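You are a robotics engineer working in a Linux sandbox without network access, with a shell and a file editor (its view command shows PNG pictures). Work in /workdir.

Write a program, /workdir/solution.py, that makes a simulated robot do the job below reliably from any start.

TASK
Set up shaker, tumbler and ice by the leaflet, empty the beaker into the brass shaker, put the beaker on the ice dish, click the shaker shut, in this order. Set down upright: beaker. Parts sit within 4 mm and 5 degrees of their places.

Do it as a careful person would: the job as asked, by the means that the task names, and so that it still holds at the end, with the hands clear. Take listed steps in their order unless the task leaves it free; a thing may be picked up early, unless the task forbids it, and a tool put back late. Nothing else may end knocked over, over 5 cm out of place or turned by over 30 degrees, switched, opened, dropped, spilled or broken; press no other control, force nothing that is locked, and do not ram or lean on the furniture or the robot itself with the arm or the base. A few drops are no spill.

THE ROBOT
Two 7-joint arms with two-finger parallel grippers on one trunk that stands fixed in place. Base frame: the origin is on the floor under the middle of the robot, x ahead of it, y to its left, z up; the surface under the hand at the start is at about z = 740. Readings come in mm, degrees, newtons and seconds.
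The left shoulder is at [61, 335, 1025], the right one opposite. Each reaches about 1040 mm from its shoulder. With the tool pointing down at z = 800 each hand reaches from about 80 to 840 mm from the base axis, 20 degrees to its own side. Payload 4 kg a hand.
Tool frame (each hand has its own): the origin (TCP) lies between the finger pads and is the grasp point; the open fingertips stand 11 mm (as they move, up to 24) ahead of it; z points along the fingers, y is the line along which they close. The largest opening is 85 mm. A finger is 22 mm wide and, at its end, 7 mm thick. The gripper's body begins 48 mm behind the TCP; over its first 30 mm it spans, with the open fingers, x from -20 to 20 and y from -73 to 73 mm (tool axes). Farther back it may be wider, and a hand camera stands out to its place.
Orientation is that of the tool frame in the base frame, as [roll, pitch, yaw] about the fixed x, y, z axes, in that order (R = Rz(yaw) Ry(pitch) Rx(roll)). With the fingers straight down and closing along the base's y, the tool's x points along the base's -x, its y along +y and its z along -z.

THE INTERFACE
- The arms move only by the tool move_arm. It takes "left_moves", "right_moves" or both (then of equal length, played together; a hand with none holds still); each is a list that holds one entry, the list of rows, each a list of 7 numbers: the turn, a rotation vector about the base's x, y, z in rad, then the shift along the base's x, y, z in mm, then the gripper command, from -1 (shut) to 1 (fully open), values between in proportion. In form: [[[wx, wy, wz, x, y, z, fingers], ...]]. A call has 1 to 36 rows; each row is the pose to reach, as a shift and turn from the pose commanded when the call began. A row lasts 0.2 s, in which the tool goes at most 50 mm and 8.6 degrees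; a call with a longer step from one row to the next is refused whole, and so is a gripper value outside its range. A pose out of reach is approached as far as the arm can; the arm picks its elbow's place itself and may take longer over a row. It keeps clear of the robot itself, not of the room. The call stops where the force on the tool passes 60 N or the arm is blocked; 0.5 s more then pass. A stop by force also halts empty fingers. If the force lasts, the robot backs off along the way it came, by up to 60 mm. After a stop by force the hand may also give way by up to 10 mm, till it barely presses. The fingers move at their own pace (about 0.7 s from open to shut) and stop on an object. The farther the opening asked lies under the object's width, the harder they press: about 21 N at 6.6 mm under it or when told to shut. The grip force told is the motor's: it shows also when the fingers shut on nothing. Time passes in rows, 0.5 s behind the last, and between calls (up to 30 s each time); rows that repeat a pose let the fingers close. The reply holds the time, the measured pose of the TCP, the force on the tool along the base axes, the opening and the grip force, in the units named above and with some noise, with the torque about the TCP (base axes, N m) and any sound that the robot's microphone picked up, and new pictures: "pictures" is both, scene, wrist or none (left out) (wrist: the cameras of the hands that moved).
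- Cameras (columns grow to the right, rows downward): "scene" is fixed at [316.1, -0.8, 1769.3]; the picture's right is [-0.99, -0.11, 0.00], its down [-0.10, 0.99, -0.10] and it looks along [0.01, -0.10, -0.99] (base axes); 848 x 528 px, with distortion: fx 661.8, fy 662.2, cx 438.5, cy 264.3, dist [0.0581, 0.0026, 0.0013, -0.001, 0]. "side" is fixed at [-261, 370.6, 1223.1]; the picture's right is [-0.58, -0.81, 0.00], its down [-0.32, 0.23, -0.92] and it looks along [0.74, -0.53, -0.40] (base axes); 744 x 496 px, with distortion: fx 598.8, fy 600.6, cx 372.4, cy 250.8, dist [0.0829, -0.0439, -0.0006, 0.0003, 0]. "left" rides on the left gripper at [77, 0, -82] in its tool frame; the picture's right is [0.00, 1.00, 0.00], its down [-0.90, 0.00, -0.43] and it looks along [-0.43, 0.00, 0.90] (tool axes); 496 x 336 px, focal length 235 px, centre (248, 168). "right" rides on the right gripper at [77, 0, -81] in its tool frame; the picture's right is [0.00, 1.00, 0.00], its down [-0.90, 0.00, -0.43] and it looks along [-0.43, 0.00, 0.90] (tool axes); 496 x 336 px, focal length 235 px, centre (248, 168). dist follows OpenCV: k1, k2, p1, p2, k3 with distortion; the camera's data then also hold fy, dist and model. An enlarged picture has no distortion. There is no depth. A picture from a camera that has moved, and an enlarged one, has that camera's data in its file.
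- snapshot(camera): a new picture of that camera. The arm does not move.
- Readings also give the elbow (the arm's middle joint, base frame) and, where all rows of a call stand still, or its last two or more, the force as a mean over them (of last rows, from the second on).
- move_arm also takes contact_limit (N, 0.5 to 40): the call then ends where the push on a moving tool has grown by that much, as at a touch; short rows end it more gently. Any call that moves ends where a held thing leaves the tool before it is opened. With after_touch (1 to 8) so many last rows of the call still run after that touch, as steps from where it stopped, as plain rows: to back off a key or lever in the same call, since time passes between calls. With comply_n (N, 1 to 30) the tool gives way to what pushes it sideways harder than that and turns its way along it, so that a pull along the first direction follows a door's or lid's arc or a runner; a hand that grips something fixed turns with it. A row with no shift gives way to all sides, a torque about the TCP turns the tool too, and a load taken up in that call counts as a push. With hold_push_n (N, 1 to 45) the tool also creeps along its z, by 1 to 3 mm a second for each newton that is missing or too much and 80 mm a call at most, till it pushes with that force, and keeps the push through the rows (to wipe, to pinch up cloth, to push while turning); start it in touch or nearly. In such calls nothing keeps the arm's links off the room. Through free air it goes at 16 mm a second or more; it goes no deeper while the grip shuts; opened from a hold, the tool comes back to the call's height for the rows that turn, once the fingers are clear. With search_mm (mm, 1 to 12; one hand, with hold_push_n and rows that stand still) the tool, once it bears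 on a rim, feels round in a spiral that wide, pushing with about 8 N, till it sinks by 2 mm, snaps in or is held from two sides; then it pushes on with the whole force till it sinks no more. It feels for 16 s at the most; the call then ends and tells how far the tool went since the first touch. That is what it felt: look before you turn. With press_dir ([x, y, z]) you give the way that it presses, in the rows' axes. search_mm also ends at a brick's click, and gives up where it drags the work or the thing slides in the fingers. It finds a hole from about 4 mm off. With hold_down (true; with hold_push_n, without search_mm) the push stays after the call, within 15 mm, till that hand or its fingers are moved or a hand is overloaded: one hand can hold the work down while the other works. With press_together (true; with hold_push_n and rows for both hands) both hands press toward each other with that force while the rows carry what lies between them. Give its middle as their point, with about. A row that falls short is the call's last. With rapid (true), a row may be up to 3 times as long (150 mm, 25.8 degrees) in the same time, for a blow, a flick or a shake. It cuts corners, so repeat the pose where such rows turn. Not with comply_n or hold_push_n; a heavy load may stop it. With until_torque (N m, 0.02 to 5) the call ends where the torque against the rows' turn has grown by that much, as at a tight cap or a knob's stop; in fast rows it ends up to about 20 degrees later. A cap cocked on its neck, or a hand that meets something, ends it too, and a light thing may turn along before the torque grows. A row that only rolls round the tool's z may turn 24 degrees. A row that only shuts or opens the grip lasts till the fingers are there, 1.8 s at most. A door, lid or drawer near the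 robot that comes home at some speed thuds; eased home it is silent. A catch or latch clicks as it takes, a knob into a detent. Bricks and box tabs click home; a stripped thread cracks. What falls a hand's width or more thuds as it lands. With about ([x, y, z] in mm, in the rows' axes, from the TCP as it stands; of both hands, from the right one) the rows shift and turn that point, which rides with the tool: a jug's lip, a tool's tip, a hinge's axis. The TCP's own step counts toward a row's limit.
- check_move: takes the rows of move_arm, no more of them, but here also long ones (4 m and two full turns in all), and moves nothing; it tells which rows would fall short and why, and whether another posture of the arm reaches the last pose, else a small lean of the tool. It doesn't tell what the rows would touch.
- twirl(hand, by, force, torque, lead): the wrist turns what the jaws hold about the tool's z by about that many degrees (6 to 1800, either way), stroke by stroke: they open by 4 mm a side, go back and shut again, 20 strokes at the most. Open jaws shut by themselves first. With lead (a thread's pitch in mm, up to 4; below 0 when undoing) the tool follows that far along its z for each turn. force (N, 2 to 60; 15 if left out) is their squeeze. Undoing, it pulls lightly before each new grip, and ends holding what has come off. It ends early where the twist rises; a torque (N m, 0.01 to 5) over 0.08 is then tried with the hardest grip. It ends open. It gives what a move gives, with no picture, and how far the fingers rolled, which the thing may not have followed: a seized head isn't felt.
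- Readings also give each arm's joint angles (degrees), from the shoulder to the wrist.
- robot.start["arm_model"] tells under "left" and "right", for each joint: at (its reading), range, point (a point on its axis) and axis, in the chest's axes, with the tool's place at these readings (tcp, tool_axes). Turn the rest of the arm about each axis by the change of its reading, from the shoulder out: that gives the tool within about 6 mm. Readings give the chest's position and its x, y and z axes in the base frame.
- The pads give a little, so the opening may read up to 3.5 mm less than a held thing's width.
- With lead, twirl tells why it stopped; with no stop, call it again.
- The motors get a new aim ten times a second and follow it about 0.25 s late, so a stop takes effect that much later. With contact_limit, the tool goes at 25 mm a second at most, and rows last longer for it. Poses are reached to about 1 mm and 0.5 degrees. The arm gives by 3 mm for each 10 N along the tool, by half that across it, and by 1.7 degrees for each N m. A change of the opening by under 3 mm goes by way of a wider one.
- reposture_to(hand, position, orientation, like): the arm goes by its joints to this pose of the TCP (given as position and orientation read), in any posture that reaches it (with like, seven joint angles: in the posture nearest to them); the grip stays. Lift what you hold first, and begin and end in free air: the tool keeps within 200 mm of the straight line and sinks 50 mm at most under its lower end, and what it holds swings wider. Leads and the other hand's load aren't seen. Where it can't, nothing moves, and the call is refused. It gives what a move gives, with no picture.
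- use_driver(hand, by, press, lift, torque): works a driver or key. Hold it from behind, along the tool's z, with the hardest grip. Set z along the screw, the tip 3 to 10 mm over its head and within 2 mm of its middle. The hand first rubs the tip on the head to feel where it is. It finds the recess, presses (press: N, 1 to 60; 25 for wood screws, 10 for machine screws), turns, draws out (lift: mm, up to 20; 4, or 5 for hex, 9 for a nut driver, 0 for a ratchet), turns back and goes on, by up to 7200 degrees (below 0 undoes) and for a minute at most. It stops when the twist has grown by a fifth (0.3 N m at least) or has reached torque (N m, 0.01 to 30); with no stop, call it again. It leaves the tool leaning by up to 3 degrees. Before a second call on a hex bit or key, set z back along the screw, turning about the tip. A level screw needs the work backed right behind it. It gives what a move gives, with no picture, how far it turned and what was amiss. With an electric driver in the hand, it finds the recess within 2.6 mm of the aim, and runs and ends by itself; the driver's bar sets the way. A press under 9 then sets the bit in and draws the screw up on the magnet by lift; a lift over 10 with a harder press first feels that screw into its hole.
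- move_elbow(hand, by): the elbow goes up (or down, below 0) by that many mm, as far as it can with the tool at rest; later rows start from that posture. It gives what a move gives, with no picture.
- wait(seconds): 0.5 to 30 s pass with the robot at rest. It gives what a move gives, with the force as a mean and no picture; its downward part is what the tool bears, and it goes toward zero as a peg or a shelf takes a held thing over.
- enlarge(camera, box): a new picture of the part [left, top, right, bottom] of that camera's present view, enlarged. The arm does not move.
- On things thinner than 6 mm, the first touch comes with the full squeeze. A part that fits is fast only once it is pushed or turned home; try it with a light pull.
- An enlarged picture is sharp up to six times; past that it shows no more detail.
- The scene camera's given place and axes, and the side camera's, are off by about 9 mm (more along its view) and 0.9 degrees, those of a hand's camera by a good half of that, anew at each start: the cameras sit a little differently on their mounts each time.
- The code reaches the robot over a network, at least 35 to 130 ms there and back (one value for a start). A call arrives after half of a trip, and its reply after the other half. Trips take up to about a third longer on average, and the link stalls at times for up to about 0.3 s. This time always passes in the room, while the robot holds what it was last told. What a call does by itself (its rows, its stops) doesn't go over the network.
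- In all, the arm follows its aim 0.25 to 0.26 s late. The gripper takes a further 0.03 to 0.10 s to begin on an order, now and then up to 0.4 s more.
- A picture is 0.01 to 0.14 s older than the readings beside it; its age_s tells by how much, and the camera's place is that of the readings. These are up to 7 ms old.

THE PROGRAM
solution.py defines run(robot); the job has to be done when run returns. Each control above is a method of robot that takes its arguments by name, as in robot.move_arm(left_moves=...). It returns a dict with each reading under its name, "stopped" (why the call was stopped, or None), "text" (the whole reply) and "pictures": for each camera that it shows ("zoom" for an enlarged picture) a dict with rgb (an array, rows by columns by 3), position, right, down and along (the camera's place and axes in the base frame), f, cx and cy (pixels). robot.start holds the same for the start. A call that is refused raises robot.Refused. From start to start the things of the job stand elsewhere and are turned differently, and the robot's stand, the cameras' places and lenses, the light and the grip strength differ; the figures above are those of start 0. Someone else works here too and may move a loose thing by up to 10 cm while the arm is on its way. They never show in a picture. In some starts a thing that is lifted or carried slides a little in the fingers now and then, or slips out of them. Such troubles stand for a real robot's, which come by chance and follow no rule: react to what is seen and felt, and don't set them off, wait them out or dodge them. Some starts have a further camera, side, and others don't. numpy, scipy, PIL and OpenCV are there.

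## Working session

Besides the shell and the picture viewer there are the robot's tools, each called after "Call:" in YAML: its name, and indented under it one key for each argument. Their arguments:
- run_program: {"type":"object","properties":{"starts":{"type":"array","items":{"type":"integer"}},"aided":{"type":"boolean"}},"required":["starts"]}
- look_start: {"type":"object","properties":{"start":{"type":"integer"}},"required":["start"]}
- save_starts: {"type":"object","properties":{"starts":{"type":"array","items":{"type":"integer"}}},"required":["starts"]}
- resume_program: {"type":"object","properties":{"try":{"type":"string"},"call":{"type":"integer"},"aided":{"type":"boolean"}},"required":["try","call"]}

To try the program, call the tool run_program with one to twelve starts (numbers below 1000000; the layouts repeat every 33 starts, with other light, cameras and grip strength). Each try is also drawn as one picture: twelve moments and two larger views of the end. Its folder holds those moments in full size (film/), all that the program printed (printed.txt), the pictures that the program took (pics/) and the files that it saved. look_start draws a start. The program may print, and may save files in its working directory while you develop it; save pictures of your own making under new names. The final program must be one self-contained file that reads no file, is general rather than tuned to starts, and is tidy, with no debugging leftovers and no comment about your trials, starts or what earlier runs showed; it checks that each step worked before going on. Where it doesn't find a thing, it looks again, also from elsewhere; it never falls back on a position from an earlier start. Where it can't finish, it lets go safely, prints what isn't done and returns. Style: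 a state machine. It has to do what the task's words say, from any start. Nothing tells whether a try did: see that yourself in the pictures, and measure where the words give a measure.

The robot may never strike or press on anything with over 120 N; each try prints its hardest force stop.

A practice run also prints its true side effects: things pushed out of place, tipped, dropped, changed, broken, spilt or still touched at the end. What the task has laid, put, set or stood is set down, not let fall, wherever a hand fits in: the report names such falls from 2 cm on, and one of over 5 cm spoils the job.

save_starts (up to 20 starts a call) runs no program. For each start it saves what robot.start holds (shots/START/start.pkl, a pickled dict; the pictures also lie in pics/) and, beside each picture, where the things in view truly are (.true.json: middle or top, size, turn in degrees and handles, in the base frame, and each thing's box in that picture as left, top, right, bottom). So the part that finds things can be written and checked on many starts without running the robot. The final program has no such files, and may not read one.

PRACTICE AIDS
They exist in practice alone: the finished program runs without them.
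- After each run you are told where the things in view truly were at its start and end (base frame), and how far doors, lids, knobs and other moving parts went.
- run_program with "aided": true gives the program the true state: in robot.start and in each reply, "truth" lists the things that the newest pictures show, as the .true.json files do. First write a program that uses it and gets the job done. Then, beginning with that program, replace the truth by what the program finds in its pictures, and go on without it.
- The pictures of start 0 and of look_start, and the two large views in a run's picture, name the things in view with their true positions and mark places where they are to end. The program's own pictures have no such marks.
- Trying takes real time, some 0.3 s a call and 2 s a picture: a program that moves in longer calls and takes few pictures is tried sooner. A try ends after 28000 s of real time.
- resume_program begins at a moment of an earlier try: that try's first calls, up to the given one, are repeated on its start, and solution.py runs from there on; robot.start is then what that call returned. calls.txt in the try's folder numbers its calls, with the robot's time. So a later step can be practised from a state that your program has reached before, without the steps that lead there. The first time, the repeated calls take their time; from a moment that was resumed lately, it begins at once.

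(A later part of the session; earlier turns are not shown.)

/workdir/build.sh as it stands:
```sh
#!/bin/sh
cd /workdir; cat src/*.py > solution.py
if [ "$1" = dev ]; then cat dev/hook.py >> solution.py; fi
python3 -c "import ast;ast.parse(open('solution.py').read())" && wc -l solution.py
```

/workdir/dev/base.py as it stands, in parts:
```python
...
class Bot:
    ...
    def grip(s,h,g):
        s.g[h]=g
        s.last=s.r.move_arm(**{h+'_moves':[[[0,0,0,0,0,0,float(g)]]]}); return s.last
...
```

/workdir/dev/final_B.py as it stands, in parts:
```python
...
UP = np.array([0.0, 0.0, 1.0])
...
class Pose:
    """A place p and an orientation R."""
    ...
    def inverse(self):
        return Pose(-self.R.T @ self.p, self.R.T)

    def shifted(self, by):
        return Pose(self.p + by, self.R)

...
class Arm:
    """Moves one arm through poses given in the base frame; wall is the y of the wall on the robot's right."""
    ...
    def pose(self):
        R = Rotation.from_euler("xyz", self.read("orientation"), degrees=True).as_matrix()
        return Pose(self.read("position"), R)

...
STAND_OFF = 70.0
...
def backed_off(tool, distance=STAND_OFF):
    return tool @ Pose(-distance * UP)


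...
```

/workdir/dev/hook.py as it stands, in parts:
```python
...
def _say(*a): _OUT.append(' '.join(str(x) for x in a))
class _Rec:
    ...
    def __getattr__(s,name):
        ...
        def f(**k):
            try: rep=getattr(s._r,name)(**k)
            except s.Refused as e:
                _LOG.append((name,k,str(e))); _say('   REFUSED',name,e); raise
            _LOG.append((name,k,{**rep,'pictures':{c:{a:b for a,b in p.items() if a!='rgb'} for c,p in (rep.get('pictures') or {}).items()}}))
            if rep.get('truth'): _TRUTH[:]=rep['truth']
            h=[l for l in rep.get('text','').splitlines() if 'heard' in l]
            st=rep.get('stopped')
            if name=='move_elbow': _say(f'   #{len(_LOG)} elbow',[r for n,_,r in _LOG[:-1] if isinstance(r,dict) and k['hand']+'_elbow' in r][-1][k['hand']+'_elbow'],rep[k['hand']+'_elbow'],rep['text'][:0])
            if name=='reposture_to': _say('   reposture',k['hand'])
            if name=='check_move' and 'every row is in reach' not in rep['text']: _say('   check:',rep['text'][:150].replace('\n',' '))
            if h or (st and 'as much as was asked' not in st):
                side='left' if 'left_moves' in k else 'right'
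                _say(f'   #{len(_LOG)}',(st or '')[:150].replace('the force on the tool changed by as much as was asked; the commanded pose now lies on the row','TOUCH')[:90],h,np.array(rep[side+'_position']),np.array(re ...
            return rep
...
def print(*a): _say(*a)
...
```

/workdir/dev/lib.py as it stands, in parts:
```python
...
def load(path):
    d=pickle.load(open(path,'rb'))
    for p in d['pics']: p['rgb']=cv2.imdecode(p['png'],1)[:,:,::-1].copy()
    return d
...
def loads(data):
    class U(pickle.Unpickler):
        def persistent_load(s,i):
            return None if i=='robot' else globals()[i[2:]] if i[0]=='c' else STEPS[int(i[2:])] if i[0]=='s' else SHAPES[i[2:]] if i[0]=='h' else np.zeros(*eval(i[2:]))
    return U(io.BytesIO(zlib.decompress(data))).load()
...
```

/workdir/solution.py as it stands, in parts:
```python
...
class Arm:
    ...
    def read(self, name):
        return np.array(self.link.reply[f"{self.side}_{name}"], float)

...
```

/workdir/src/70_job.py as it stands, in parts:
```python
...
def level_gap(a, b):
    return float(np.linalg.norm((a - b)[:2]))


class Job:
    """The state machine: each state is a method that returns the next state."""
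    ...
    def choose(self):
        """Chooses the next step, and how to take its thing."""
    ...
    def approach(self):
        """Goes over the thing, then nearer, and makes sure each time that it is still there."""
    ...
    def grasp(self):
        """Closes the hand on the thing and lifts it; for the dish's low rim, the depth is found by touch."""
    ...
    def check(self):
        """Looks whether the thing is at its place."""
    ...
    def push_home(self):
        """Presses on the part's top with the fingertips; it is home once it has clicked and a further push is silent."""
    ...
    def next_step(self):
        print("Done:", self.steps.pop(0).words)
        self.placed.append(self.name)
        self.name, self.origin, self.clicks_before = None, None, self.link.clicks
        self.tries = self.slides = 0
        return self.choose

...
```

Call:
run_program:
  starts: [410,412,377,379,344,346,311]
  aided: true

```text
start 410: the program ran to its end; ended at 582 s after 376 calls; force stops 0; side effects: none; picture: runs/062_start410/film.png
truly, at the start (base frame, mm): brass shaker middle [601.0, 79.0, 804.0], turned -105.0 degrees; low tumbler middle [624.0, -134.0, 776.0], turned -147.0 degrees; big ice cube middle [404.0, 273.0, 768.0], turned 0.0 degrees; big ice cube middle [406.0, 224.0, 772.0], turned 6.0 degrees; big ice cube middle [405.0, 146.0, 768.0], turned -1.0 degrees; beaker middle [614.0, 257.0, 796.0], turned 45.0 degrees; ice dish middle [431.0, 214.0, 754.0], turned -173.0 degrees; strainer insert middle [523.0, -387.0, 754.0], turned 140.0 degrees; domed shaker lid middle [379.0, -307.0, 779.0], turned 41.0 degrees; shaker cap middle [546.0, -261.0, 762.0], turned 131.0 degrees; slate stand middle [468.0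, -20.0, 760.0], turned -90.0 degrees; shaker board middle [468.0, -20.0, 745.0], turned -90.0 degrees; leaflet middle [783.0, -60.0, 873.0], turned -89.0 degrees
truly, at the end (base frame, mm): brass shaker middle [469.0, 27.0, 817.0], turned 180.0 degrees; low tumbler middle [468.0, -73.0, 794.0], turned -162.0 degrees; big ice cube middle [469.0, 27.0, 817.0], turned 0.0 degrees; big ice cube middle [468.0, 27.0, 780.0], turned 0.0 degrees; big ice cube middle [467.0, -73.0, 784.0], turned 0.0 degrees; beaker middle [430.0, 212.0, 810.0], turned 8.0 degrees; ice dish middle [431.0, 212.0, 754.0], turned -172.0 degrees; strainer insert middle [468.0, 27.0, 882.0], turned 136.0 degrees; domed shaker lid middle [469.0, 27.0, 896.0], turned 39.0 degrees; shaker cap middle [469.0, 27.0, 919.0], turned 131.0 degrees
The job is done. real 775 mem 431

start 412: the program ran to its end; ended at 508 s after 346 calls; force stops 0; side effects: none; picture: runs/062_start412/film.png
truly, at the start (base frame, mm): brass shaker middle [684.0, -87.0, 777.0], turned -98.0 degrees; low tumbler middle [656.0, -154.0, 781.0], turned 171.0 degrees; big ice cube middle [455.0, 170.0, 768.0], turned -3.0 degrees; big ice cube middle [455.0, 108.0, 768.0], turned 4.0 degrees; big ice cube middle [455.0, 46.0, 768.0], turned -1.0 degrees; beaker middle [607.0, 174.0, 806.0], turned -176.0 degrees; ice dish middle [522.0, 77.0, 754.0], turned -88.0 degrees; strainer insert middle [483.0, -493.0, 753.0], turned 28.0 degrees; domed shaker lid middle [389.0, -141.0, 776.0], turned -84.0 degrees; shaker cap middle [657.0, -350.0, 752.0], turned 23.0 degrees; slate stand middle [518.0, -120.0, 760.0], turned -90.0 degrees; shaker board middle [518.0, -120.0, 745.0], turned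 -90.0 degrees
truly, at the end (base frame, mm): brass shaker middle [519.0, -74.0, 817.0], turned -69.0 degrees; low tumbler middle [517.0, -175.0, 794.0], turned 161.0 degrees; big ice cube middle [517.0, -176.0, 784.0], turned 6.0 degrees; big ice cube middle [519.0, -73.0, 817.0], turned 0.0 degrees; big ice cube middle [520.0, -74.0, 780.0], turned 0.0 degrees; beaker middle [522.0, 74.0, 810.0], turned -174.0 degrees; ice dish middle [522.0, 77.0, 754.0], turned -88.0 degrees; strainer insert middle [518.0, -73.0, 882.0], turned 29.0 degrees; domed shaker lid middle [519.0, -74.0, 896.0], turned -90.0 degrees; shaker cap middle [519.0, -74.0, 919.0], turned 23.0 degrees
The job is done. real 698 mem 446

start 377: the program ran to its end; ended at 688 s after 454 calls; force stops 0; side effects: none; picture: runs/062_start377/film.png
truly, at the start (base frame, mm): brass shaker middle [600.0, 79.0, 804.0], turned -105.0 degrees; low tumbler middle [624.0, -134.0, 776.0], turned -147.0 degrees; big ice cube middle [404.0, 274.0, 768.0], turned 0.0 degrees; big ice cube middle [406.0, 224.0, 772.0], turned 6.0 degrees; big ice cube middle [405.0, 146.0, 768.0], turned -1.0 degrees; beaker middle [614.0, 257.0, 796.0], turned 45.0 degrees; ice dish middle [431.0, 214.0, 754.0], turned -173.0 degrees; strainer insert middle [523.0, -387.0, 754.0], turned 140.0 degrees; domed shaker lid middle [379.0, -307.0, 779.0], turned 41.0 degrees; shaker cap middle [546.0, -261.0, 762.0], turned 131.0 degrees
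truly, at the end (base frame, mm): brass shaker middle [467.0, 30.0, 817.0], turned -178.0 degrees; low tumbler middle [467.0, -72.0, 794.0], turned -162.0 degrees; big ice cube middle [466.0, 31.0, 817.0], turned 0.0 degrees; big ice cube middle [467.0, 29.0, 780.0], turned 1.0 degrees; big ice cube middle [467.0, -72.0, 784.0], turned 0.0 degrees; beaker middle [432.0, 215.0, 810.0], turned 23.0 degrees; ice dish middle [431.0, 214.0, 754.0], turned -173.0 degrees; strainer insert middle [467.0, 30.0, 882.0], turned 132.0 degrees; domed shaker lid middle [467.0, 30.0, 896.0], turned 60.0 degrees; shaker cap middle [467.0, 30.0, 919.0], turned 132.0 degrees
Trouble: the lid slipped out of the fingers
The job is done. real 929 mem 446

start 379: the program ran to its end; ended at 540 s after 368 calls; force stops 0; side effects: none; picture: runs/062_start379/film.png
truly, at the start (base frame, mm): brass shaker middle [684.0, -87.0, 777.0], turned -98.0 degrees; low tumbler middle [656.0, -154.0, 781.0], turned 171.0 degrees; big ice cube middle [455.0, 170.0, 768.0], turned -3.0 degrees; big ice cube middle [455.0, 108.0, 768.0], turned 4.0 degrees; big ice cube middle [455.0, 46.0, 768.0], turned -1.0 degrees; beaker middle [607.0, 174.0, 806.0], turned -176.0 degrees; ice dish middle [522.0, 77.0, 754.0], turned -88.0 degrees; strainer insert middle [483.0, -493.0, 753.0], turned 28.0 degrees; domed shaker lid middle [389.0, -141.0, 776.0], turned -84.0 degrees; shaker cap middle [657.0, -350.0, 752.0], turned 23.0 degrees
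truly, at the end (base frame, mm): brass shaker middle [519.0, -72.0, 817.0], turned -73.0 degrees; low tumbler middle [517.0, -175.0, 794.0], turned -153.0 degrees; big ice cube middle [518.0, -174.0, 784.0], turned 0.0 degrees; big ice cube middle [518.0, -71.0, 817.0], turned 0.0 degrees; big ice cube middle [519.0, -72.0, 780.0], turned 0.0 degrees; beaker middle [523.0, 76.0, 810.0], turned -174.0 degrees; ice dish middle [522.0, 77.0, 754.0], turned -88.0 degrees; strainer insert middle [518.0, -72.0, 882.0], turned 28.0 degrees; domed shaker lid middle [519.0, -72.0, 896.0], turned -98.0 degrees; shaker cap middle [519.0, -72.0, 919.0], turned 23.0 degrees
Trouble: the tumbler is not where it was
The job is done. real 787 mem 446

start 344: the program ran to its end; ended at 552 s after 370 calls; force stops 0; side effects: none; picture: runs/062_start344/film.png
truly, at the start (base frame, mm): brass shaker middle [601.0, 79.0, 804.0], turned -105.0 degrees; low tumbler middle [624.0, -134.0, 776.0], turned -147.0 degrees; big ice cube middle [404.0, 273.0, 768.0], turned 0.0 degrees; big ice cube middle [406.0, 224.0, 772.0], turned 6.0 degrees; big ice cube middle [405.0, 146.0, 768.0], turned -1.0 degrees; beaker middle [614.0, 257.0, 796.0], turned 45.0 degrees; ice dish middle [431.0, 214.0, 754.0], turned -173.0 degrees; strainer insert middle [523.0, -387.0, 754.0], turned 140.0 degrees; domed shaker lid middle [379.0, -307.0, 779.0], turned 41.0 degrees; shaker cap middle [546.0, -261.0, 762.0], turned 131.0 degrees; slate stand middle [468.0, -20.0, 760.0], turned -90.0 degrees; shaker board middle [468.0, -20.0, 745.0], turned -90.0 degrees
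truly, at the end (base frame, mm): brass shaker middle [468.0, 27.0, 817.0], turned 178.0 degrees; low tumbler middle [468.0, -73.0, 794.0], turned -177.0 degrees; big ice cube middle [467.0, 27.0, 817.0], turned 0.0 degrees; big ice cube middle [468.0, 27.0, 780.0], turned 1.0 degrees; big ice cube middle [469.0, -74.0, 784.0], turned 0.0 degrees; beaker middle [429.0, 214.0, 810.0], turned 19.0 degrees; ice dish middle [431.0, 214.0, 754.0], turned -173.0 degrees; strainer insert middle [468.0, 27.0, 882.0], turned 131.0 degrees; domed shaker lid middle [468.0, 27.0, 896.0], turned 41.0 degrees; shaker cap middle [468.0, 27.0, 919.0], turned 131.0 degrees
The job is done. real 802 mem 431

start 346: the program ran to its end; ended at 532 s after 347 calls; force stops 0; side effects: none; picture: runs/062_start346/film.png
truly, at the start (base frame, mm): brass shaker middle [684.0, -87.0, 777.0], turned -98.0 degrees; low tumbler middle [656.0, -154.0, 781.0], turned 171.0 degrees; big ice cube middle [455.0, 170.0, 768.0], turned -3.0 degrees; big ice cube middle [455.0, 108.0, 768.0], turned 4.0 degrees; big ice cube middle [455.0, 46.0, 768.0], turned -1.0 degrees; beaker middle [607.0, 174.0, 806.0], turned -176.0 degrees; ice dish middle [522.0, 77.0, 754.0], turned -88.0 degrees; strainer insert middle [483.0, -493.0, 753.0], turned 28.0 degrees; domed shaker lid middle [389.0, -141.0, 776.0], turned -84.0 degrees; shaker cap middle [657.0, -350.0, 752.0], turned 23.0 degrees; slate stand middle [518.0, -120.0, 760.0], turned -90.0 degrees; shaker board middle [518.0, -120.0, 745.0], turned -90.0 degrees
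truly, at the end (base frame, mm): brass shaker middle [518.0, -72.0, 817.0], turned -70.0 degrees; low tumbler middle [518.0, -175.0, 794.0], turned 160.0 degrees; big ice cube middle [518.0, -175.0, 784.0], turned 0.0 degrees; big ice cube middle [518.0, -73.0, 817.0], turned 0.0 degrees; big ice cube middle [519.0, -74.0, 780.0], turned 0.0 degrees; beaker middle [522.0, 76.0, 810.0], turned -175.0 degrees; ice dish middle [522.0, 77.0, 754.0], turned -88.0 degrees; strainer insert middle [517.0, -72.0, 882.0], turned 30.0 degrees; domed shaker lid middle [518.0, -72.0, 896.0], turned -98.0 degrees; shaker cap middle [518.0, -72.0, 919.0], turned 23.0 degrees
The job is done. real 763 mem 455

start 311: the program ran to its end; ended at 523 s after 354 calls; force stops 0; side effects: none; picture: runs/062_start311/film.png
truly, at the start (base frame, mm): brass shaker middle [601.0, 79.0, 804.0], turned -105.0 degrees; low tumbler middle [624.0, -134.0, 776.0], turned -147.0 degrees; big ice cube middle [404.0, 273.0, 768.0], turned 0.0 degrees; big ice cube middle [406.0, 224.0, 772.0], turned 6.0 degrees; big ice cube middle [405.0, 146.0, 768.0], turned -1.0 degrees; beaker middle [614.0, 257.0, 796.0], turned 45.0 degrees; ice dish middle [431.0, 214.0, 754.0], turned -173.0 degrees; strainer insert middle [523.0, -387.0, 754.0], turned 140.0 degrees; domed shaker lid middle [379.0, -307.0, 779.0], turned 41.0 degrees; shaker cap middle [546.0, -261.0, 762.0], turned 131.0 degrees
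truly, at the end (base frame, mm): brass shaker middle [468.0, 27.0, 817.0], turned 177.0 degrees; low tumbler middle [467.0, -73.0, 794.0], turned -162.0 degrees; big ice cube middle [467.0, 28.0, 817.0], turned 0.0 degrees; big ice cube middle [467.0, 27.0, 780.0], turned 0.0 degrees; big ice cube middle [468.0, -73.0, 784.0], turned 0.0 degrees; beaker middle [432.0, 215.0, 810.0], turned 22.0 degrees; ice dish middle [431.0, 214.0, 754.0], turned -173.0 degrees; strainer insert middle [468.0, 27.0, 882.0], turned 130.0 degrees; domed shaker lid middle [468.0, 27.0, 896.0], turned 41.0 degrees; shaker cap middle [468.0, 27.0, 919.0], turned 131.0 degrees
The job is done. real 722 mem 434
```

```bash
cd /workdir && grep -h "     dish" runs/062_start412/log.txt runs/062_start379/log.txt runs/062_start346/log.txt; for s in 410 344 377; do echo == $s; grep -E ">>|heard|lid|cap" runs/062_start$s/log.txt | grep -v stock | sed -n '/choose lid/,$p' | grep ">>" | cut -c1-200 | sed 's/  */ /g; s/the force/T/'; done
```

```text
     dish 0.53 err[ 0.8 -6.8  0.5] t0/0 rel [-0.2  5.5]
     dish 0.46 err[ 1.1 -4.9  0.5] t0/0 rel [-0.8  1.7]
     dish 0.58 err[-0.3  0.7  0.5] t0/0 rel [ 0. -0.]
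     dish 0.51 err[-0.5  0.5  0.5] t0/0 rel [-0.  -1.9]
     dish 0.58 err[-0.3  0.5  0.5] t0/0 rel [-0.  0.]
     dish 0.54 err[ 0.8 -0.2  0.5] t0/0 rel [-0.7 -1. ]
== 410
>> #312 lid lim None [ -0.1 0.7 978.7] F[-0.1 -0.1 -1.3] w39.5 sh (-1, -1, 817, 0) cubes (0, 0) (-1, -1) lid (-1, 0, 945, 0) cap
>> #315 lid lim 2.5 [ 1.9 -1.2 951.8] F[-0.2 -0.4 -1. ] w39.5 sh (-1, -1, 817, 0) cubes (0, 0) (-1, -1) lid (2, -2, 918, 1) cap
>> #316 lid lim 2.5 [ -2.1 -0.5 941.9] F[-0.2 0.9 -0.9] w39.5 sh (-1, -1, 817, 0) cubes (0, 0) (-1, -1) lid (-2, -1, 908, 1) cap
>> #317 lid lim 2.5 [ -0.4 0.7 936.4] F[-0.2 -0.8 -1.1] w39.5 sh (-1, -1, 817, 0) cubes (0, 0) (-1, -1) lid (-1, 0, 903, 1) cap
>> #318 lid lim None [ -0.4 0.7 936.3] F[ 1.4 -0.3 -0.1] w62.1 sh (-1, -1, 817, 0) cubes (0, 0) (-1, -1) lid (-1, -1, 898, 0) cap
>> #319 lid lim None [ -0.7 2. 1007.2] F[ 0.3 -0.4 0.1] w62.1 sh (-1, -1, 817, 0) cubes (0, 0) (-1, -1) lid (-1, -1, 898, 0) cap
>> #327 lid lim None [ 0.4 -1. 978.7] F[-1.2 0.7 -0.5] w31.5 sh (-1, -1, 817, 0) cubes (0, 0) (-1, -1) lid (-1, -1, 898, 0) cap
>> #328 lid lim 3 [ 0.9 0. 955.7] F[ 0.2 0. -0.1] w31.5 sh (-1, -1, 817, 0) cubes (0, 0) (-1, -1) lid (-1, -1, 898, 0) cap
>> #329 lid lim 23 stopped i [ -0.5 2.2 948.8] F[-1. 0. 2.3] w31.5 sh (-1, 0, 817, 0) cubes (0, 0) (-1, 0) lid (-1, 0, 896, 0) cap
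>> #330 lid lim None [ -1.9 -0.2 976.8] F[0.6 0. 0. ] w31.5 sh (-1, 0, 817, 0) cubes (0, 0) (-1, 0) lid (-1, 0, 896, 0) cap
>> #331 lid lim 3 [ -1. -0.1 954.1] F[-0.1 0.2 0.6] w31.5 sh (-1, 0, 817, 0) cubes (0, 0) (-1, 0) lid (-1, 0, 896, 0) cap
>> #332 lid lim 23 stopped i [ 1.5 0. 948.7] F[ 0. -0.7 1.6] w31.5 sh (0, 0, 817, 0) cubes (0, 0) (-1, 0) lid (0, 0, 896, 0) cap
>> #333 lid lim None [ -0.3 1.8 977.9] F[ 0.6 0.9 -0.7] w31.5 sh (0, 0, 817, 0) cubes (0, 0) (-1, 0) lid (0, 0, 896, 0) cap
>> #343 cap lim None [ -2.6 0. 996.6] F[-0.2 0.2 0. ] w46.1 sh (0, 0, 817, 0) cubes (0, 0) (-1, 0) lid (0, 0, 896, 0) cap (-3, -1, 977, 0)
>> #346 cap lim 2.5 [ 1. -1.1 968.4] F[-0.7 -0.2 -0.7] w46.1 sh (0, 0, 817, 0) cubes (0, 0) (-1, 0) lid (0, 0, 896, 0) cap (0, -2, 949, 0)
>> #347 cap lim 2.5 [ -0.2 1.6 959.6] F[-0.2 1.2 0. ] w46.1 sh (0, 0, 817, 0) cubes (0, 0) (-1, 0) lid (0, 0, 896, 0) cap (-1, 1, 940, 0)
>> #348 cap lim 2.5 stopped i [ -0. 1.2 952.7] F[ 0.4 -0.6 -0.5] w46.1 sh (0, 0, 817, 0) cubes (0, 0) (-1, 0) lid (0, 0, 897, 0) cap (-1, 1, 933, 0)
>> #349 cap lim None [ -1. 1.9 964.7] F[-0.1 0.4 -0.8] w46.1 sh (0, 0, 817, 0) cubes (0, 0) (-1, 0) lid (0, 0, 896, 0) cap (-2, 1, 945, 0)
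>> #351 cap lim 2.5 [ 2. 0.9 969.2] F[ 0.9 -0.1 0.7] w46.1 sh (0, 0, 817, 0) cubes (0, 0) (-1, 0) lid (0, 0, 896, 0) cap (1, 0, 950, 1)
>> #352 cap lim 2.5 [ 1.8 0.9 962. ] F[-0.5 -0.2 0. ] w46.1 sh (0, 0, 817, 0) cubes (0, 0) (-1, 0) lid (0, 0, 896, 0) cap (1, 0, 943, 0)
>> #353 cap lim 2.5 stopped i [ 1.9 1.3 955.3] F[0.1 0.6 0.5] w46.1 sh (0, 0, 817, 0) cubes (0, 0) (-1, 0) lid (0, 0, 896, 0) cap (1, 1, 936, 0)
>> #354 cap lim None [ 2.2 1.7 968.1] F[-0.7 0.2 -0.3] w46.1 sh (0, 0, 817, 0) cubes (0, 0) (-1, 0) lid (0, 0, 896, 0) cap (1, 1, 949, 0)
>> #356 cap lim 2.5 [ -1.6 -1. 969.9] F[ 0.9 -0.4 -0.4] w46.1 sh (0, 0, 817, 0) cubes (0, 0) (-1, 0) lid (0, 0, 896, 0) cap (-3, -2, 950, 0)
>> #357 cap lim 2.5 [ 0.2 0.5 959.7] F[ 0.5 -0.3 -0.8] w46.1 sh (0, 0, 817, 0) cubes (0, 0) (-1, 0) lid (0, 0, 896, 0) cap (-1, 0, 940, 1)
>> #358 cap lim 2.5 stopped i [ 0.1 0.1 939.8] F[0.5 1.1 0.6] w46.1 sh (-1, 0, 817, 0) cubes (0, 0) (-1, 0) lid (-1, 0, 896, 0) cap (-1, -1, 921, 0)
>> #359 cap lim None [ -1.4 -0.5 940. ] F[ 0.3 -0.1 0.1] w66.6 sh (-1, 0, 817, 0) cubes (0, 0) (-1, 0) lid (-1, 0, 896, 0) cap (-1, -1, 920, 0)
>> #360 cap lim None [ -2.2 1.9 1010.1] F[1.2 0.2 0. ] w66.6 sh (-1, 0, 817, 0) cubes (0, 0) (-1, 0) lid (-1, 0, 896, 0) cap (-1, -1, 920, 0)
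>> #368 cap lim None [ -3.7 1.3 983.4] F[ 0.3 0.8 -0.7] w12.3 sh (-1, 0, 817, 0) cubes (0, 0) (-1, 0) lid (-1, 0, 896, 0) cap (-1, -1, 920, 0)
>> #369 cap lim 3 [ 0.1 -1.8 962.9] F[ 1.3 -0.2 0.4] w12.3 sh (-1, 0, 817, 0) cubes (0, 0) (-1, 0) lid (-1, 0, 896, 0) cap (-1, -1, 920, 0)
>> #370 cap lim 23 stopped i [ 2.1 -0.2 955.4] F[-0.8 0. 0.4] w12.3 sh (0, 0, 817, 0) cubes (0, 0) (-1, 0) lid (0, 0, 896, 0) cap (0, 0, 919, 0)
>> #371 cap lim None [ 2.5 -1.1 986.4] F[-0.4 -0.2 0.7] w12.3 sh (0, 0, 817, 0) cubes (0, 0) (-1, 0) lid (0, 0, 896, 0) cap (0, 0, 919, 0)
>> #372 cap lim 3 [ -0.3 0. 960.8] F[-0.3 0.2 1.1] w12.3 sh (0, 0, 817, 0) cubes (0, 0) (-1, 0) lid (0, 0, 896, 0) cap (0, 0, 919, 0)
>> #373 cap lim 23 stopped i [ 0.4 0.3 955.4] F[-0.6 -0.7 0.9] w12.3 sh (0, 0, 817, 0) cubes (0, 0) (-1, 0) lid (0, 0, 896, 0) cap (0, 0, 919, 0)
>> #374 cap lim None [ 0.5 0.6 983.5] F[-0.9 0.5 -0.6] w12.3 sh (0, 0, 817, 0) cubes (0, 0) (-1, 0) lid (0, 0, 896, 0) cap (0, 0, 919, 0)
== 344
>> #316 lid lim None [ -0.3 -2.7 976.8] F[-0.1 0.3 -0.3] w40.3 sh (0, 0, 817, 0) cubes (0, -1) (0, -1) lid (0, -2, 942, 1) cap
>> #319 lid lim 2.5 [ -1.5 -1.6 950.8] F[ 0.1 0.8 -0.8] w40.3 sh (0, -1, 817, 0) cubes (0, -2) (0, -2) lid (0, -1, 916, 1) cap
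>> #320 lid lim 2.5 [ -0.9 -1.2 942.9] F[0.3 0.2 0. ] w40.3 sh (0, -1, 817, 0) cubes (0, -2) (0, -2) lid (0, -1, 908, 1) cap
>> #321 lid lim 2.5 [ -2. -1.8 937.3] F[ 0.2 0.2 -0.7] w40.3 sh (0, -1, 817, 0) cubes (0, -2) (0, -2) lid (-1, -2, 903, 1) cap
>> #322 lid lim None [ -1.9 -1.9 937.4] F[ 0. -0.8 0.1] w62.0 sh (0, -1, 817, 0) cubes (0, -2) (0, -2) lid (1, -1, 898, 0) cap
>> #323 lid lim None [ -2.1 -2.4 1009.1] F[-0.6 0.1 -0.7] w62.0 sh (0, -1, 817, 0) cubes (0, -2) (0, -2) lid (1, -1, 898, 0) cap
>> #331 lid lim None [ -0.4 -1.3 978.1] F[-0.5 0.5 0.4] w31.9 sh (0, -1, 817, 0) cubes (0, -2) (0, -2) lid (1, -1, 898, 0) cap
>> #332 lid lim 3 [ -0.9 2. 956.6] F[ 1.2 -0.5 0.5] w31.9 sh (0, -1, 817, 0) cubes (0, -2) (0, -2) lid (1, -1, 898, 0) cap
>> #333 lid lim 23 stopped i [ 2. 1.2 948.6] F[-1.6 -0.5 3.5] w32.0 sh (1, -1, 817, 0) cubes (0, -2) (1, -2) lid (1, -1, 896, 0) cap
>> #334 lid lim None [ 0.3 0.7 977.1] F[-0.2 0.2 0.3] w31.7 sh (0, -1, 817, 0) cubes (0, -2) (0, -2) lid (0, -1, 896, 0) cap
>> #335 lid lim 3 [ 0. -0.6 955.9] F[-0.7 0.2 -0.3] w31.7 sh (0, -1, 817, 0) cubes (0, -2) (0, -2) lid (0, -1, 896, 0) cap
>> #336 lid lim 23 stopped i [ 1.1 1.3 948.7] F[-0.7 -0.2 2.8] w31.7 sh (1, -1, 817, 0) cubes (0, -2) (1, -1) lid (1, -1, 896, 0) cap
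>> #337 lid lim None [ 0.3 0.9 977.3] F[-0.3 0.4 0.2] w31.7 sh (1, -1, 817, 0) cubes (0, -2) (1, -1) lid (1, -1, 896, 0) cap
>> #347 cap lim None [ -2.5 -0.7 994.4] F[-0.7 -0.4 -1.7] w45.9 sh (1, -1, 817, 0) cubes (0, -2) (1, -1) lid (1, -1, 896, 0) cap (0, 0, 976, 0)
>> #350 cap lim 2.5 [ -1. -3.3 966.9] F[-0.1 -0.2 0.4] w45.9 sh (1, -1, 817, 0) cubes (0, -2) (1, -1) lid (1, -1, 896, 0) cap (1, -2, 949, 0)
>> #351 cap lim 2.5 [ -1.8 -3.6 959. ] F[ 0. -0.4 -0.1] w45.9 sh (1, -1, 817, 0) cubes (0, -2) (1, -1) lid (1, -1, 896, 0) cap (0, -2, 941, 0)
>> #352 cap lim 2.5 stopped i [ -1.7 -1.6 938.4] F[ 1.2 -0.5 1. ] w45.9 sh (1, -1, 817, 0) cubes (0, -2) (1, -1) lid (1, -1, 896, 0) cap (0, 0, 920, 0)
>> #353 cap lim None [ -3.2 -1.4 938.3] F[-0.2 0.6 0. ] w66.3 sh (1, -1, 817, 0) cubes (0, -2) (1, -1) lid (1, -1, 896, 0) cap (0, -1, 920, 0)
>> #354 cap lim None [ -1.9 -2.1 1008.7] F[-0.3 0.3 0.3] w66.3 sh (1, -1, 817, 0) cubes (0, -2) (1, -1) lid (1, -1, 896, 0) cap (0, -1, 920, 0)
>> #362 cap lim None [ 0.1 1.8 985.2] F[-0.7 -0.3 1. ] w11.8 sh (1, -1, 817, 0) cubes (0, -2) (1, -1) lid (1, -1, 896, 0) cap (0, -1, 920, 0)
>> #363 cap lim 3 [ -0.9 0.2 963.7] F[0.1 0.4 0.4] w11.8 sh (1, -1, 817, 0) cubes (0, -2) (1, -1) lid (1, -1, 896, 0) cap (0, -1, 920, 0)
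>> #364 cap lim 23 stopped i [ 0.5 -0.9 955.5] F[-0.9 0.1 1.9] w11.8 sh (1, -1, 817, 0) cubes (0, -1) (1, -1) lid (1, -1, 896, 0) cap (1, -1, 919, 0)
>> #365 cap lim None [ -0.2 -0.2 982.8] F[ 0. -0.2 0.1] w11.8 sh (1, -1, 817, 0) cubes (0, -1) (1, -1) lid (1, -1, 896, 0) cap (1, -1, 919, 0)
>> #366 cap lim 3 [ 0. -0.2 962. ] F[-0.1 -0.3 0.5] w11.8 sh (1, -1, 817, 0) cubes (0, -1) (1, -1) lid (1, -1, 896, 0) cap (1, -1, 919, 0)
>> #367 cap lim 23 stopped i [ 0.7 0.9 955.2] F[-0.8 -0.4 0.6] w11.8 sh (1, -1, 817, 0) cubes (0, -1) (1, -1) lid (1, -1, 896, 0) cap (1, -1, 919, 0)
>> #368 cap lim None [ -0.8 -0.3 985.6] F[-0.6 -0.4 -0.3] w11.8 sh (1, -1, 817, 0) cubes (0, -1) (1, -1) lid (1, -1, 896, 0) cap (1, -1, 919, 0)
== 377
>> #400 lid lim None [ 4.4 -0.8 978.9] F[ 0. 0.6 -0.8] w39.5 sh (-1, 0, 817, 0) cubes (-2, 1) (-2, -1) lid (0, 1, 944, 1) cap
>> #403 lid lim 2.5 [ 3.2 -1.7 952.3] F[-0.6 0.2 -0.8] w39.5 sh (1, 0, 817, 0) cubes (0, 1) (0, -1) lid (-1, 0, 918, 1) cap
>> #404 lid lim 2.5 [ 4.4 -1.2 942.7] F[-0.2 0.7 -1.1] w39.5 sh (1, 0, 817, 0) cubes (0, 1) (0, -1) lid (1, 1, 908, 1) cap
>> #405 lid lim 2.5 [ 2.8 -0.9 938. ] F[ 1.6 -0.9 -0.6] w39.5 sh (1, 0, 817, 0) cubes (0, 1) (0, -1) lid (-1, 1, 904, 1) cap
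>> #406 lid lim None [ 2.9 -1. 937.9] F[0.9 0.4 0.4] w62.6 sh (1, 0, 817, 0) cubes (0, 1) (0, -1) lid (1, 0, 898, 0) cap
>> #415 lid lim None [ 3.3 -1.3 978.1] F[-1.2 -0.9 -0.3] w31.5 sh (1, 0, 817, 0) cubes (0, 1) (0, -1) lid (1, 0, 898, 0) cap
>> #416 lid lim 3 [ 1.3 0.6 957.6] F[ 0.1 0.3 -0.1] w31.5 sh (1, 0, 817, 0) cubes (0, 1) (0, -1) lid (1, 0, 898, 0) cap
>> #417 lid lim 23 stopped i [ 1.2 2.1 948.6] F[ 0. -0.6 1.9] w31.5 sh (1, 0, 817, 0) cubes (0, 1) (0, -1) lid (1, 0, 896, 0) cap
>> #418 lid lim None [ -0.2 -0.1 977.1] F[-0.7 0.7 0. ] w31.5 sh (1, 0, 817, 0) cubes (0, 1) (0, -1) lid (1, 0, 896, 0) cap
>> #419 lid lim 3 [ 1.4 0.2 955.4] F[ 0. 0.1 -1.4] w31.5 sh (1, 0, 817, 0) cubes (0, 1) (0, -1) lid (1, 0, 896, 0) cap
>> #420 lid lim 23 stopped i [ 2.7 0.3 948.7] F[ 0.1 -0.3 0.5] w31.5 sh (1, 0, 817, 0) cubes (0, 1) (1, -1) lid (1, 0, 896, 0) cap
>> #421 lid lim None [ 1.5 -1.2 977.9] F[ 0.4 0.5 -0.9] w31.5 sh (1, 0, 817, 0) cubes (0, 1) (1, -1) lid (1, 0, 896, 0) cap
>> #431 cap lim None [ 2.2 -0.1 995.6] F[ 0.2 0.2 -0.3] w45.9 sh (1, 0, 817, 0) cubes (0, 1) (1, -1) lid (1, 0, 896, 0) cap (2, 0, 976, 1)
>> #434 cap lim 2.5 [ 1.4 -0.1 970.5] F[ 0.5 -1.1 -0.7] w45.9 sh (1, 0, 817, 0) cubes (0, 1) (1, -1) lid (1, 0, 896, 0) cap (1, 0, 951, 0)
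>> #435 cap lim 2.5 [ 0.4 0.1 961. ] F[-0.3 0.2 -0.7] w45.9 sh (1, 0, 817, 0) cubes (0, 1) (1, -1) lid (1, 0, 896, 0) cap (0, 0, 942, 0)
>> #436 cap lim 2.5 stopped i [ 1.6 0.5 939.9] F[-0.3 -1. 0.5] w45.9 sh (1, 0, 817, 0) cubes (0, 1) (1, -1) lid (1, 0, 896, 0) cap (1, 0, 920, 0)
>> #437 cap lim None [ 1.6 0.5 939.8] F[-0.8 -0.5 -0.1] w65.7 sh (1, 0, 817, 0) cubes (0, 1) (1, -1) lid (1, 0, 896, 0) cap (1, 0, 920, 0)
>> #438 cap lim None [ 0.4 0.8 1010.8] F[ 0. 0.1 -0.3] w66.5 sh (1, 0, 817, 0) cubes (0, 1) (1, -1) lid (1, 0, 896, 0) cap (1, 0, 920, 0)
>> #446 cap lim None [ 1.5 0.9 984.6] F[ 0.2 -0.2 0.7] w11.3 sh (1, 0, 817, 0) cubes (0, 1) (1, -1) lid (1, 0, 896, 0) cap (1, 0, 920, 0)
>> #447 cap lim 3 [ 1.2 -0. 962.2] F[-0.3 0.2 0.3] w11.3 sh (1, 0, 817, 0) cubes (0, 1) (1, -1) lid (1, 0, 896, 0) cap (1, 0, 920, 0)
>> #448 cap lim 23 stopped i [ 1.5 -0.5 955.4] F[-1.7 -0.5 1.5] w11.3 sh (1, 0, 817, 0) cubes (0, 1) (1, -1) lid (1, 0, 896, 0) cap (1, 0, 919, 0)
>> #449 cap lim None [ 0.8 -0.1 983. ] F[ 0. -0.4 0. ] w11.3 sh (1, 0, 817, 0) cubes (0, 1) (1, -1) lid (1, 0, 896, 0) cap (1, 0, 919, 0)
>> #450 cap lim 3 [ 0.3 -0.1 962.7] F[-0.4 -1.6 -0.3] w11.3 sh (1, 0, 817, 0) cubes (0, 1) (1, -1) lid (1, 0, 896, 0) cap (1, 0, 919, 0)
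>> #451 cap lim 23 stopped i [ 2. -0.6 955.5] F[ 0.2 -0.7 0.8] w11.3 sh (1, 0, 817, 0) cubes (0, 1) (1, -1) lid (1, 0, 896, 0) cap (1, 0, 919, 0)
>> #452 cap lim None [ 2. -1.1 985.3] F[-0.6 0.4 -0.5] w11.3 sh (1, 0, 817, 0) cubes (0, 1) (1, -1) lid (1, 0, 896, 0) cap (1, 0, 919, 0)
```

```bash
cd /workdir/dev && cat > w1.py <<'E'
from lib import *
seqs=[]
for d in sorted(glob.glob('/workdir/runs/0[56]*/log.pkl')):
    name=d.split('/')[-2]
    if name[:3] not in('053','057','062'): continue
    L=pickle.load(open(d,'rb')); ck=L['ck']
    for a,b in zip(ck,ck[1:]):
        if a[1] in('let_down','grasp','check','release','approach','carry'):
            j=loads(a[3]); arm=j.hand.arm; aim=arm.aim.p.copy(); side=arm.side; S=[(arm.pose.p-aim,j.link.reply['clock'],0,0)]
            for n,k,r in L['log'][a[0]:b[0]]:
                if n in('reposture_to','move_elbow'): break
                if n=='move_arm':
                    if side+'_moves' not in k or r['stopped']: break
                    rows=k[side+'_moves'][0]; aim=aim+rows[-1][3:6]; S.append((np.array(r[side+'_position'])-aim,r['clock'],np.linalg.norm(rows[-1][3:6]),len(rows)))
            seqs.append((name,a[1],a[2],S))
pickle.dump(seqs,open('/tmp/w1.pkl','wb'))
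for name,st,what,S in [s for s in seqs if s[1]=='let_down' and s[0].startswith('062_start41')]: print(name[-3:],what,*[f'{e[0][:3]}' for e in S])
P=np.array([[S[i][0],S[i+1][0]] for _,st,_,S in seqs if st=='let_down' for i in range(len(S)-1)])
print(len(P),'mean',P[:,1].mean(0),'sd',P[:,1].std(0),'corr',[np.corrcoef(P[:,0,k],P[:,1,k])[0,1].round(2) for k in range(3)],'sd of diff',(P[:,1]-P[:,0]).std(0))
P=np.array([[S[i][0],S[i+1][0]] for _,st,_,S in seqs if st=='release' for i in range(1) if len(S)>1])
print('still',len(P),'sd',P[:,1].std(0),'corr',[np.corrcoef(P[:,0,k],P[:,1,k])[0,1].round(2) for k in range(3)],'sd of diff',(P[:,1]-P[:,0]).std(0))
E
python w1.py
```

```text
410 shaker [0.69 1.42 0.62] [-0.25  0.41 -0.67] [-0.08  0.79  0.14]
410 tumbler [ 0.14 -2.84 -0.3 ] [-0.42 -0.79 -0.97] [-0.48  0.05 -1.24]
410 cube 1 [-1.08 -1.41 -0.26] [-1.58 -0.38  2.27] [-0.67 -0.66  2.01] [-0.06 -0.94  2.45] [-0.25 -1.21  2.09]
410 cube 3 [-2.18 -0.5   2.74] [-0.76 -1.1   2.17] [-0.64 -0.6   2.41] [-1.22 -1.21  1.65] [-1.1  -1.41  2.08]
410 cube 2 [-1.1   1.91  0.34] [-0.64  0.68  0.99] [0.61 0.15 0.13] [-0.53  1.22  0.38] [-0.58  0.98  1.62]
410 beaker [1.34 0.67 1.7 ] [0.3  0.57 0.65] [0.55 1.16 1.61]
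410 strainer [-0.37  1.25 -0.28] [-0.18 -0.58 -0.94] [-0.6  -1.   -0.89]
410 lid [-0.71  0.98 -0.29] [ 1.63 -0.    0.22] [-0.03 -0.28 -0.16] [ 0.01  0.64 -0.55]
410 cap [-2.71 -0.31 -0.06] [-1.47 -1.8  -0.71] [-1.44 -0.58 -1.15]
410 cap [-1.   0.7  0. ] [-0.61  0.38 -0.61] [-0.42  0.06  0.59]
410 cap [0.3 0.4 0.8] [-0.14 -0.26  1.25] [1.21 0.58 0.51]
412 tumbler [-0.93 -0.34  0.13] [-0.82  0.22  0.1 ] [-0.5  -0.22 -0.33]
412 shaker [-0.25  0.41 -0.56] [-0.54  0.57 -0.74] [-0.64  0.22 -0.73]
412 cube 3 [-0.49  0.37 -0.36] [-0.15  0.02 -0.02] [-0.51  1.17 -0.28] [-0.76 -0.09  0.56] [0.18 0.86 0.3 ]
412 cube 1 [-0.97  0.53 -0.16] [-0.7   0.82 -0.42] [-0.12 -0.1   0.02] [-0.04  0.49  0.75] [-0.47  1.08  0.19]
412 cube 2 [-0.85  0.86  0.24] [-0.28  0.83 -0.12] [-0.4   0.    0.22] [-0.33 -0.12  0.66] [-0.15  0.55  0.31]
412 beaker [ 0.02 -0.14 -0.52] [ 0.01 -0.14 -0.6 ] [ 0.09 -0.04 -0.47]
412 strainer [-0.33  0.42  2.4 ] [-0.13  0.29  2.  ] [0.08 0.56 1.49]
412 lid [-0.1  -0.09  0.74] [-0.41 -0.2  -0.58] [-0.23 -0.4  -0.01] [ 0.06 -0.01 -0.23]
412 cap [-1.2   0.69 -0.29] [-0.83  0.54 -0.07] [-0.56  0.5  -1.04]
579 mean [-0.18 -0.05 -0.05] sd [0.78 0.75 0.95] corr [np.float64(0.66), np.float64(0.59), np.float64(0.74)] sd of diff [0.69 0.7  0.71]
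still 189 sd [0.58 0.62 0.62] corr [np.float64(0.91), np.float64(0.9), np.float64(0.93)] sd of diff [0.25 0.27 0.24]
```

```bash
cd /workdir && cat dev/res.py; python - <<'E'
import pickle
L=pickle.load(open('/workdir/runs/062_start410/log.pkl','rb'))
print([(c[0],c[1],c[2]) for c in L['ck'] if c[0]>295])
E
cat > dev/x5.py <<'E'

_LAST=[None]; _TAG=['']
def _cubes(j):
    sh=[np.array(t['centre']) for t in _TRUTH if t['name']=='brass shaker'][0]
    c=sorted([t['centre'] for t in _TRUTH if 'cube' in t['name'] and level_gap(np.array(t['centre']),sh)<22],key=lambda c:c[2])
    return np.array(c)[:,:2]-[468,27],sh[:2]-[468,27]
_play=Arm.play
def _p(a,poses,**k):
    r=_play(a,poses,**k); j=_J[0]
    if j and _TRUTH:
        c,sh=_cubes(j)
        if _LAST[0] is not None and c.shape==_LAST[0].shape and np.abs(c-_LAST[0]).max()>1.2:
            _say('>>',_TAG[0],f"#{len(_LOG)} lim {k.get('contact_limit')} {(r or '')[:7]} tcp {a.pose.p-[468,27,0]} w{a.width} moved",(c-_LAST[0]).astype(int).tolist(),'now',c.astype(int).tolist(),sh)
        _LAST[0]=c
    return r
Arm.play=_p
def _on_off(j,n):
    for k in range(n):
        state=j.carry
        while state!=j.check:
            _TAG[0]=f'{j.name} {k} {state.__name__}'; state=state()
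        if k==n-1: return
        _TAG[0]=f'{j.name} {k} regrasp'
        j.seated=False; j.hand.arm.opening=j.hand.hold.opening
        th=j.scene[j.name]; th.pose=th.pose.shifted((2 if j.name=='lid' else 1)*UP)
        j.grip=th.pose.inverse()@backed_off(j.hand.arm.aim,-STAND_OFF).shifted(-5.5*UP*(j.name=='lid'))
        j.grip=Pose([0,0,j.grip.p[2]],j.grip.R)
        j.grasp()
def _exp(j):
    _J[0]=j
    _on_off(j,N_ON)
    _TAG[0]='check'; j.check()
    for k in range(N_PUSH): _TAG[0]=f'lid push {k}'; j.push_home()
    j.next_step(); j.choose(); j.approach(); j.grasp()
    _on_off(j,N_ON)
    _TAG[0]='check'; j.check()
    for k in range(N_PUSH): _TAG[0]=f'cap push {k}'; j.push_home()
    return None
Job.exp=_exp
N_ON,N_PUSH=12,12
E
```

```text
"""res.py RUN            list checkpoints;  res.py RUN CALL STATE  build solution.py resuming there"""
import pickle,sys,os,base64
L=pickle.load(open(f'/workdir/runs/{sys.argv[1]}/log.pkl','rb'))
if len(sys.argv)==2: print(' '.join(f'{c}:{n}' + (f'({w})' if n=='approach' else '') for c,n,w,d in L['ck']))
else:
    c,n,w,d=[k for k in L['ck'] if k[0]==int(sys.argv[2]) and k[1]==sys.argv[3]][0]
    os.system('/workdir/build.sh dev')
    open('/workdir/solution.py','a').write(f'\nRESUME=({(sys.argv[5] if len(sys.argv)>5 else n)!r},{base64.b64encode(d)!r},{c},{sys.argv[4] if len(sys.argv)>4 else {}})\n')
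[(296, 'check', 'strainer'), (302, 'choose', None), (302, 'approach', 'lid'), (305, 'grasp', 'lid'), (309, 'carry', 'lid'), (314, 'let_down', 'lid'), (317, 'release', 'lid'), (319, 'check', 'lid'), (333, 'choose', None), (333, 'approach', 'cap'), (336, 'grasp', 'cap'), (340, 'carry', 'cap'), (345, 'let_down', 'cap'), (350, 'let_down', 'cap'), (355, 'let_down', 'cap'), (358, 'release', 'cap'), (360, 'check', 'cap'), (374, 'choose', None), (374, 'finish', None)]
```

```bash
cd /workdir && python - <<'E'
s=open('dev/x5.py').read()
a=s.index("        j.grip=th.pose.inverse()"); b=s.index("        j.grasp()\ndef _exp")
s=s[:a]+"        j.grip=Pose([0,0,j.grip.p[2]],th.pose.R.T@j.hand.arm.aim.R)\n"+s[b:]
open('dev/x5.py','w').write(s)
E
python dev/res.py 062_start410 309 carry {} exp && cat dev/x5.py >> solution.py
```

```text
2423 solution.py
```

Call:
resume_program:
  try: "062_start410"
  call: 309
  aided: true

```text
start 410: the program ran to its end; ended at 924 s after 315 calls; force stops 0; side effects: none; picture: runs/063_start410/film.png
truly, at the start (base frame, mm): brass shaker middle [601.0, 79.0, 804.0], turned -105.0 degrees; low tumbler middle [624.0, -134.0, 776.0], turned -147.0 degrees; big ice cube middle [404.0, 273.0, 768.0], turned 0.0 degrees; big ice cube middle [406.0, 224.0, 772.0], turned 6.0 degrees; big ice cube middle [405.0, 146.0, 768.0], turned -1.0 degrees; beaker middle [614.0, 257.0, 796.0], turned 45.0 degrees; ice dish middle [431.0, 214.0, 754.0], turned -173.0 degrees; strainer insert middle [523.0, -387.0, 754.0], turned 140.0 degrees; domed shaker lid middle [379.0, -307.0, 779.0], turned 41.0 degrees; shaker cap middle [546.0, -261.0, 762.0], turned 131.0 degrees; slate stand middle [468.0, -20.0, 760.0],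 turned -90.0 degrees; shaker board middle [468.0, -20.0, 745.0], turned -90.0 degrees; leaflet middle [783.0, -60.0, 873.0], turned -89.0 degrees
truly, at the end (base frame, mm): brass shaker middle [470.0, 28.0, 817.0], turned 179.0 degrees; low tumbler middle [470.0, -74.0, 794.0], turned -162.0 degrees; big ice cube middle [472.0, 26.0, 817.0], turned 0.0 degrees; big ice cube middle [471.0, 31.0, 780.0], turned 0.0 degrees; big ice cube middle [469.0, -74.0, 784.0], turned 3.0 degrees; beaker middle [430.0, 212.0, 810.0], turned 8.0 degrees; ice dish middle [432.0, 212.0, 754.0], turned -172.0 degrees; strainer insert middle [470.0, 28.0, 882.0], turned 137.0 degrees; domed shaker lid middle [470.0, 28.0, 896.0], turned 51.0 degrees; shaker cap middle [470.0, 28.0, 919.0], turned 132.0 degrees
Trouble: the fingers do not hold the cap as they should
Trouble: the cap is not where it was
The job is done. real 618 mem 193
```

```bash
cd /workdir && grep -E "^>>|Trouble" runs/063_start410/log.txt | sed 's/  */ /g' | cut -c1-190; grep -E " down " runs/063_start410/log.txt | sed 's/  */ /g' | cut -c1-70 | paste - -
```

```text
Trouble: the fingers do not hold the cap as they should
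Trouble: the cap is not where it was
 #317 down [-1.7 0.5 6. ] head 15 miss 0 [-0.4 0.2 -0.9]	 #331 down [ 0.2 -0.1 7.6] head 15 miss 0 [0.1 0. 0. ]
 #345 down [-0.2 -0.3 6.9] head 15 miss 0 [ 0. -0.4 -1.4]	 #359 down [-0.8 0.7 8.3] head 14 miss 0 [ 0.4 0.7 -0.1]
 #373 down [-1. 0.1 8.9] head 14 miss 0 [-0.1 -0.5 0.4]	 #387 down [-0.5 -0.7 8.6] head 14 miss 0 [-0.6 -1. -0.8]
 #401 down [-1.5 0.4 7.6] head 13 miss 0 [-0.4 -0.1 -0.3]	 #415 down [-0.2 0.1 8. ] head 13 miss 0 [-0.9 -1.6 -1. ]
 #429 down [ 0.2 -0. 7.7] head 13 miss 0 [-0.7 0.4 -0.6]	 #443 down [-0.6 -0.7 5.2] head 27 miss 0 [-0.7 -0.1 -1.3]
 #457 down [-1.6 -0. 8. ] head 27 miss 0 [-0.6 1.6 -0.1]	 #471 down [-0.6 -0.3 6.1] head 28 miss 0 [ 0.8 -0.7 -0.4]
 #606 down [0.8 0.2 1.7] head -28 miss 0 [-0.7 0.2 0.5]	
```

```bash
cd /workdir && python dev/res.py 062_start410 340 carry {} exp && cat dev/x5.py >> solution.py && cat >> solution.py <<'E'
def _exp2(j):
    _J[0]=j
    _on_off(j,14)
    _TAG[0]='check'; j.check()
    for k in range(8): _TAG[0]=f'cap push {k}'; j.push_home()
    return None
Job.exp=_exp2
E
python - <<'E'
import pickle,numpy as np
L=pickle.load(open('/workdir/runs/063_start410/log.pkl','rb')); last=None; out=[]
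for i,(n,k,x) in enumerate(L['log']):
    if isinstance(x,dict) and x.get('truth'):
        T=x['truth']; sh=[t['centre'] for t in T if t['name']=='brass shaker']
        c=sorted([t['centre'] for t in T if 'cube' in t['name'] and t['centre'][1]>0],key=lambda c:c[2])
        s=(np.array(sh+c)[:,:2]-[468,27]).astype(int).tolist()
        if s!=last: out.append(f'#{i+1} {s}'.replace(' ','')); last=s
print(len(out)); print(' '.join(out[:70]))
E
```

```text
2423 solution.py
15
#310[[0,-1],[0,1],[2,-2]] #323[[0,-1],[1,2],[2,-1]] #350[[0,-1],[1,2],[2,-2]] #406[[0,-1],[1,1],[3,-3]] #420[[0,0],[1,2],[3,-2]] #421[[0,-1],[1,2],[3,-2]] #462[[0,0],[1,2],[3,-2]] #463[[0,-1],[1,2],[3,-2]] #486[[0,0],[1,2],[3,-2]] #491[[1,0],[1,3],[3,-2]] #501[[1,0],[2,3],[3,-1]] #506[[1,0],[2,3],[4,-1]] #526[[1,1],[2,3],[4,-1]] #531[[2,1],[2,4],[4,-1]] #618[[2,1],[3,4],[4,-1]]
```

Call:
resume_program:
  try: "062_start410"
  call: 340
  aided: true

```text
start 410: the program ran to its end; ended at 522 s after 2 calls; force stops 0; side effects: none; picture: runs/064_start410/film.png
truly, at the start (base frame, mm): brass shaker middle [601.0, 79.0, 804.0], turned -105.0 degrees; low tumbler middle [624.0, -134.0, 776.0], turned -147.0 degrees; big ice cube middle [404.0, 273.0, 768.0], turned 0.0 degrees; big ice cube middle [406.0, 224.0, 772.0], turned 6.0 degrees; big ice cube middle [405.0, 146.0, 768.0], turned -1.0 degrees; beaker middle [614.0, 257.0, 796.0], turned 45.0 degrees; ice dish middle [431.0, 214.0, 754.0], turned -173.0 degrees; strainer insert middle [523.0, -387.0, 754.0], turned 140.0 degrees; domed shaker lid middle [379.0, -307.0, 779.0], turned 41.0 degrees; shaker cap middle [546.0, -261.0, 762.0], turned 131.0 degrees; slate stand middle [468.0, -20.0, 760.0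], turned -90.0 degrees; shaker board middle [468.0, -20.0, 745.0], turned -90.0 degrees; leaflet middle [783.0, -60.0, 873.0], turned -89.0 degrees
truly, at the end (base frame, mm): brass shaker middle [468.0, 27.0, 817.0], turned 179.0 degrees; low tumbler middle [469.0, -75.0, 794.0], turned -162.0 degrees; big ice cube middle [468.0, -75.0, 784.0], turned 3.0 degrees; beaker middle [430.0, 212.0, 810.0], turned 8.0 degrees; ice dish middle [431.0, 211.0, 754.0], turned -172.0 degrees; strainer insert middle [468.0, 27.0, 882.0], turned 136.0 degrees; domed shaker lid middle [468.0, 27.0, 896.0], turned 39.0 degrees; shaker cap middle [525.0, -171.0, 762.0], turned 130.0 degrees; slate stand middle [468.0, -20.0, 760.0], turned -90.0 degrees; shaker board middle [468.0, -20.0, 745.0], turned -90.0 degrees; leaflet middle [783.0, -60.0, 873.0], turned -89.0 degrees
Trouble: the cap does not sit in the fingers as it should
Traceback (most recent call last):
  File "solution.py", line 2417, in real 3 mem 98
```

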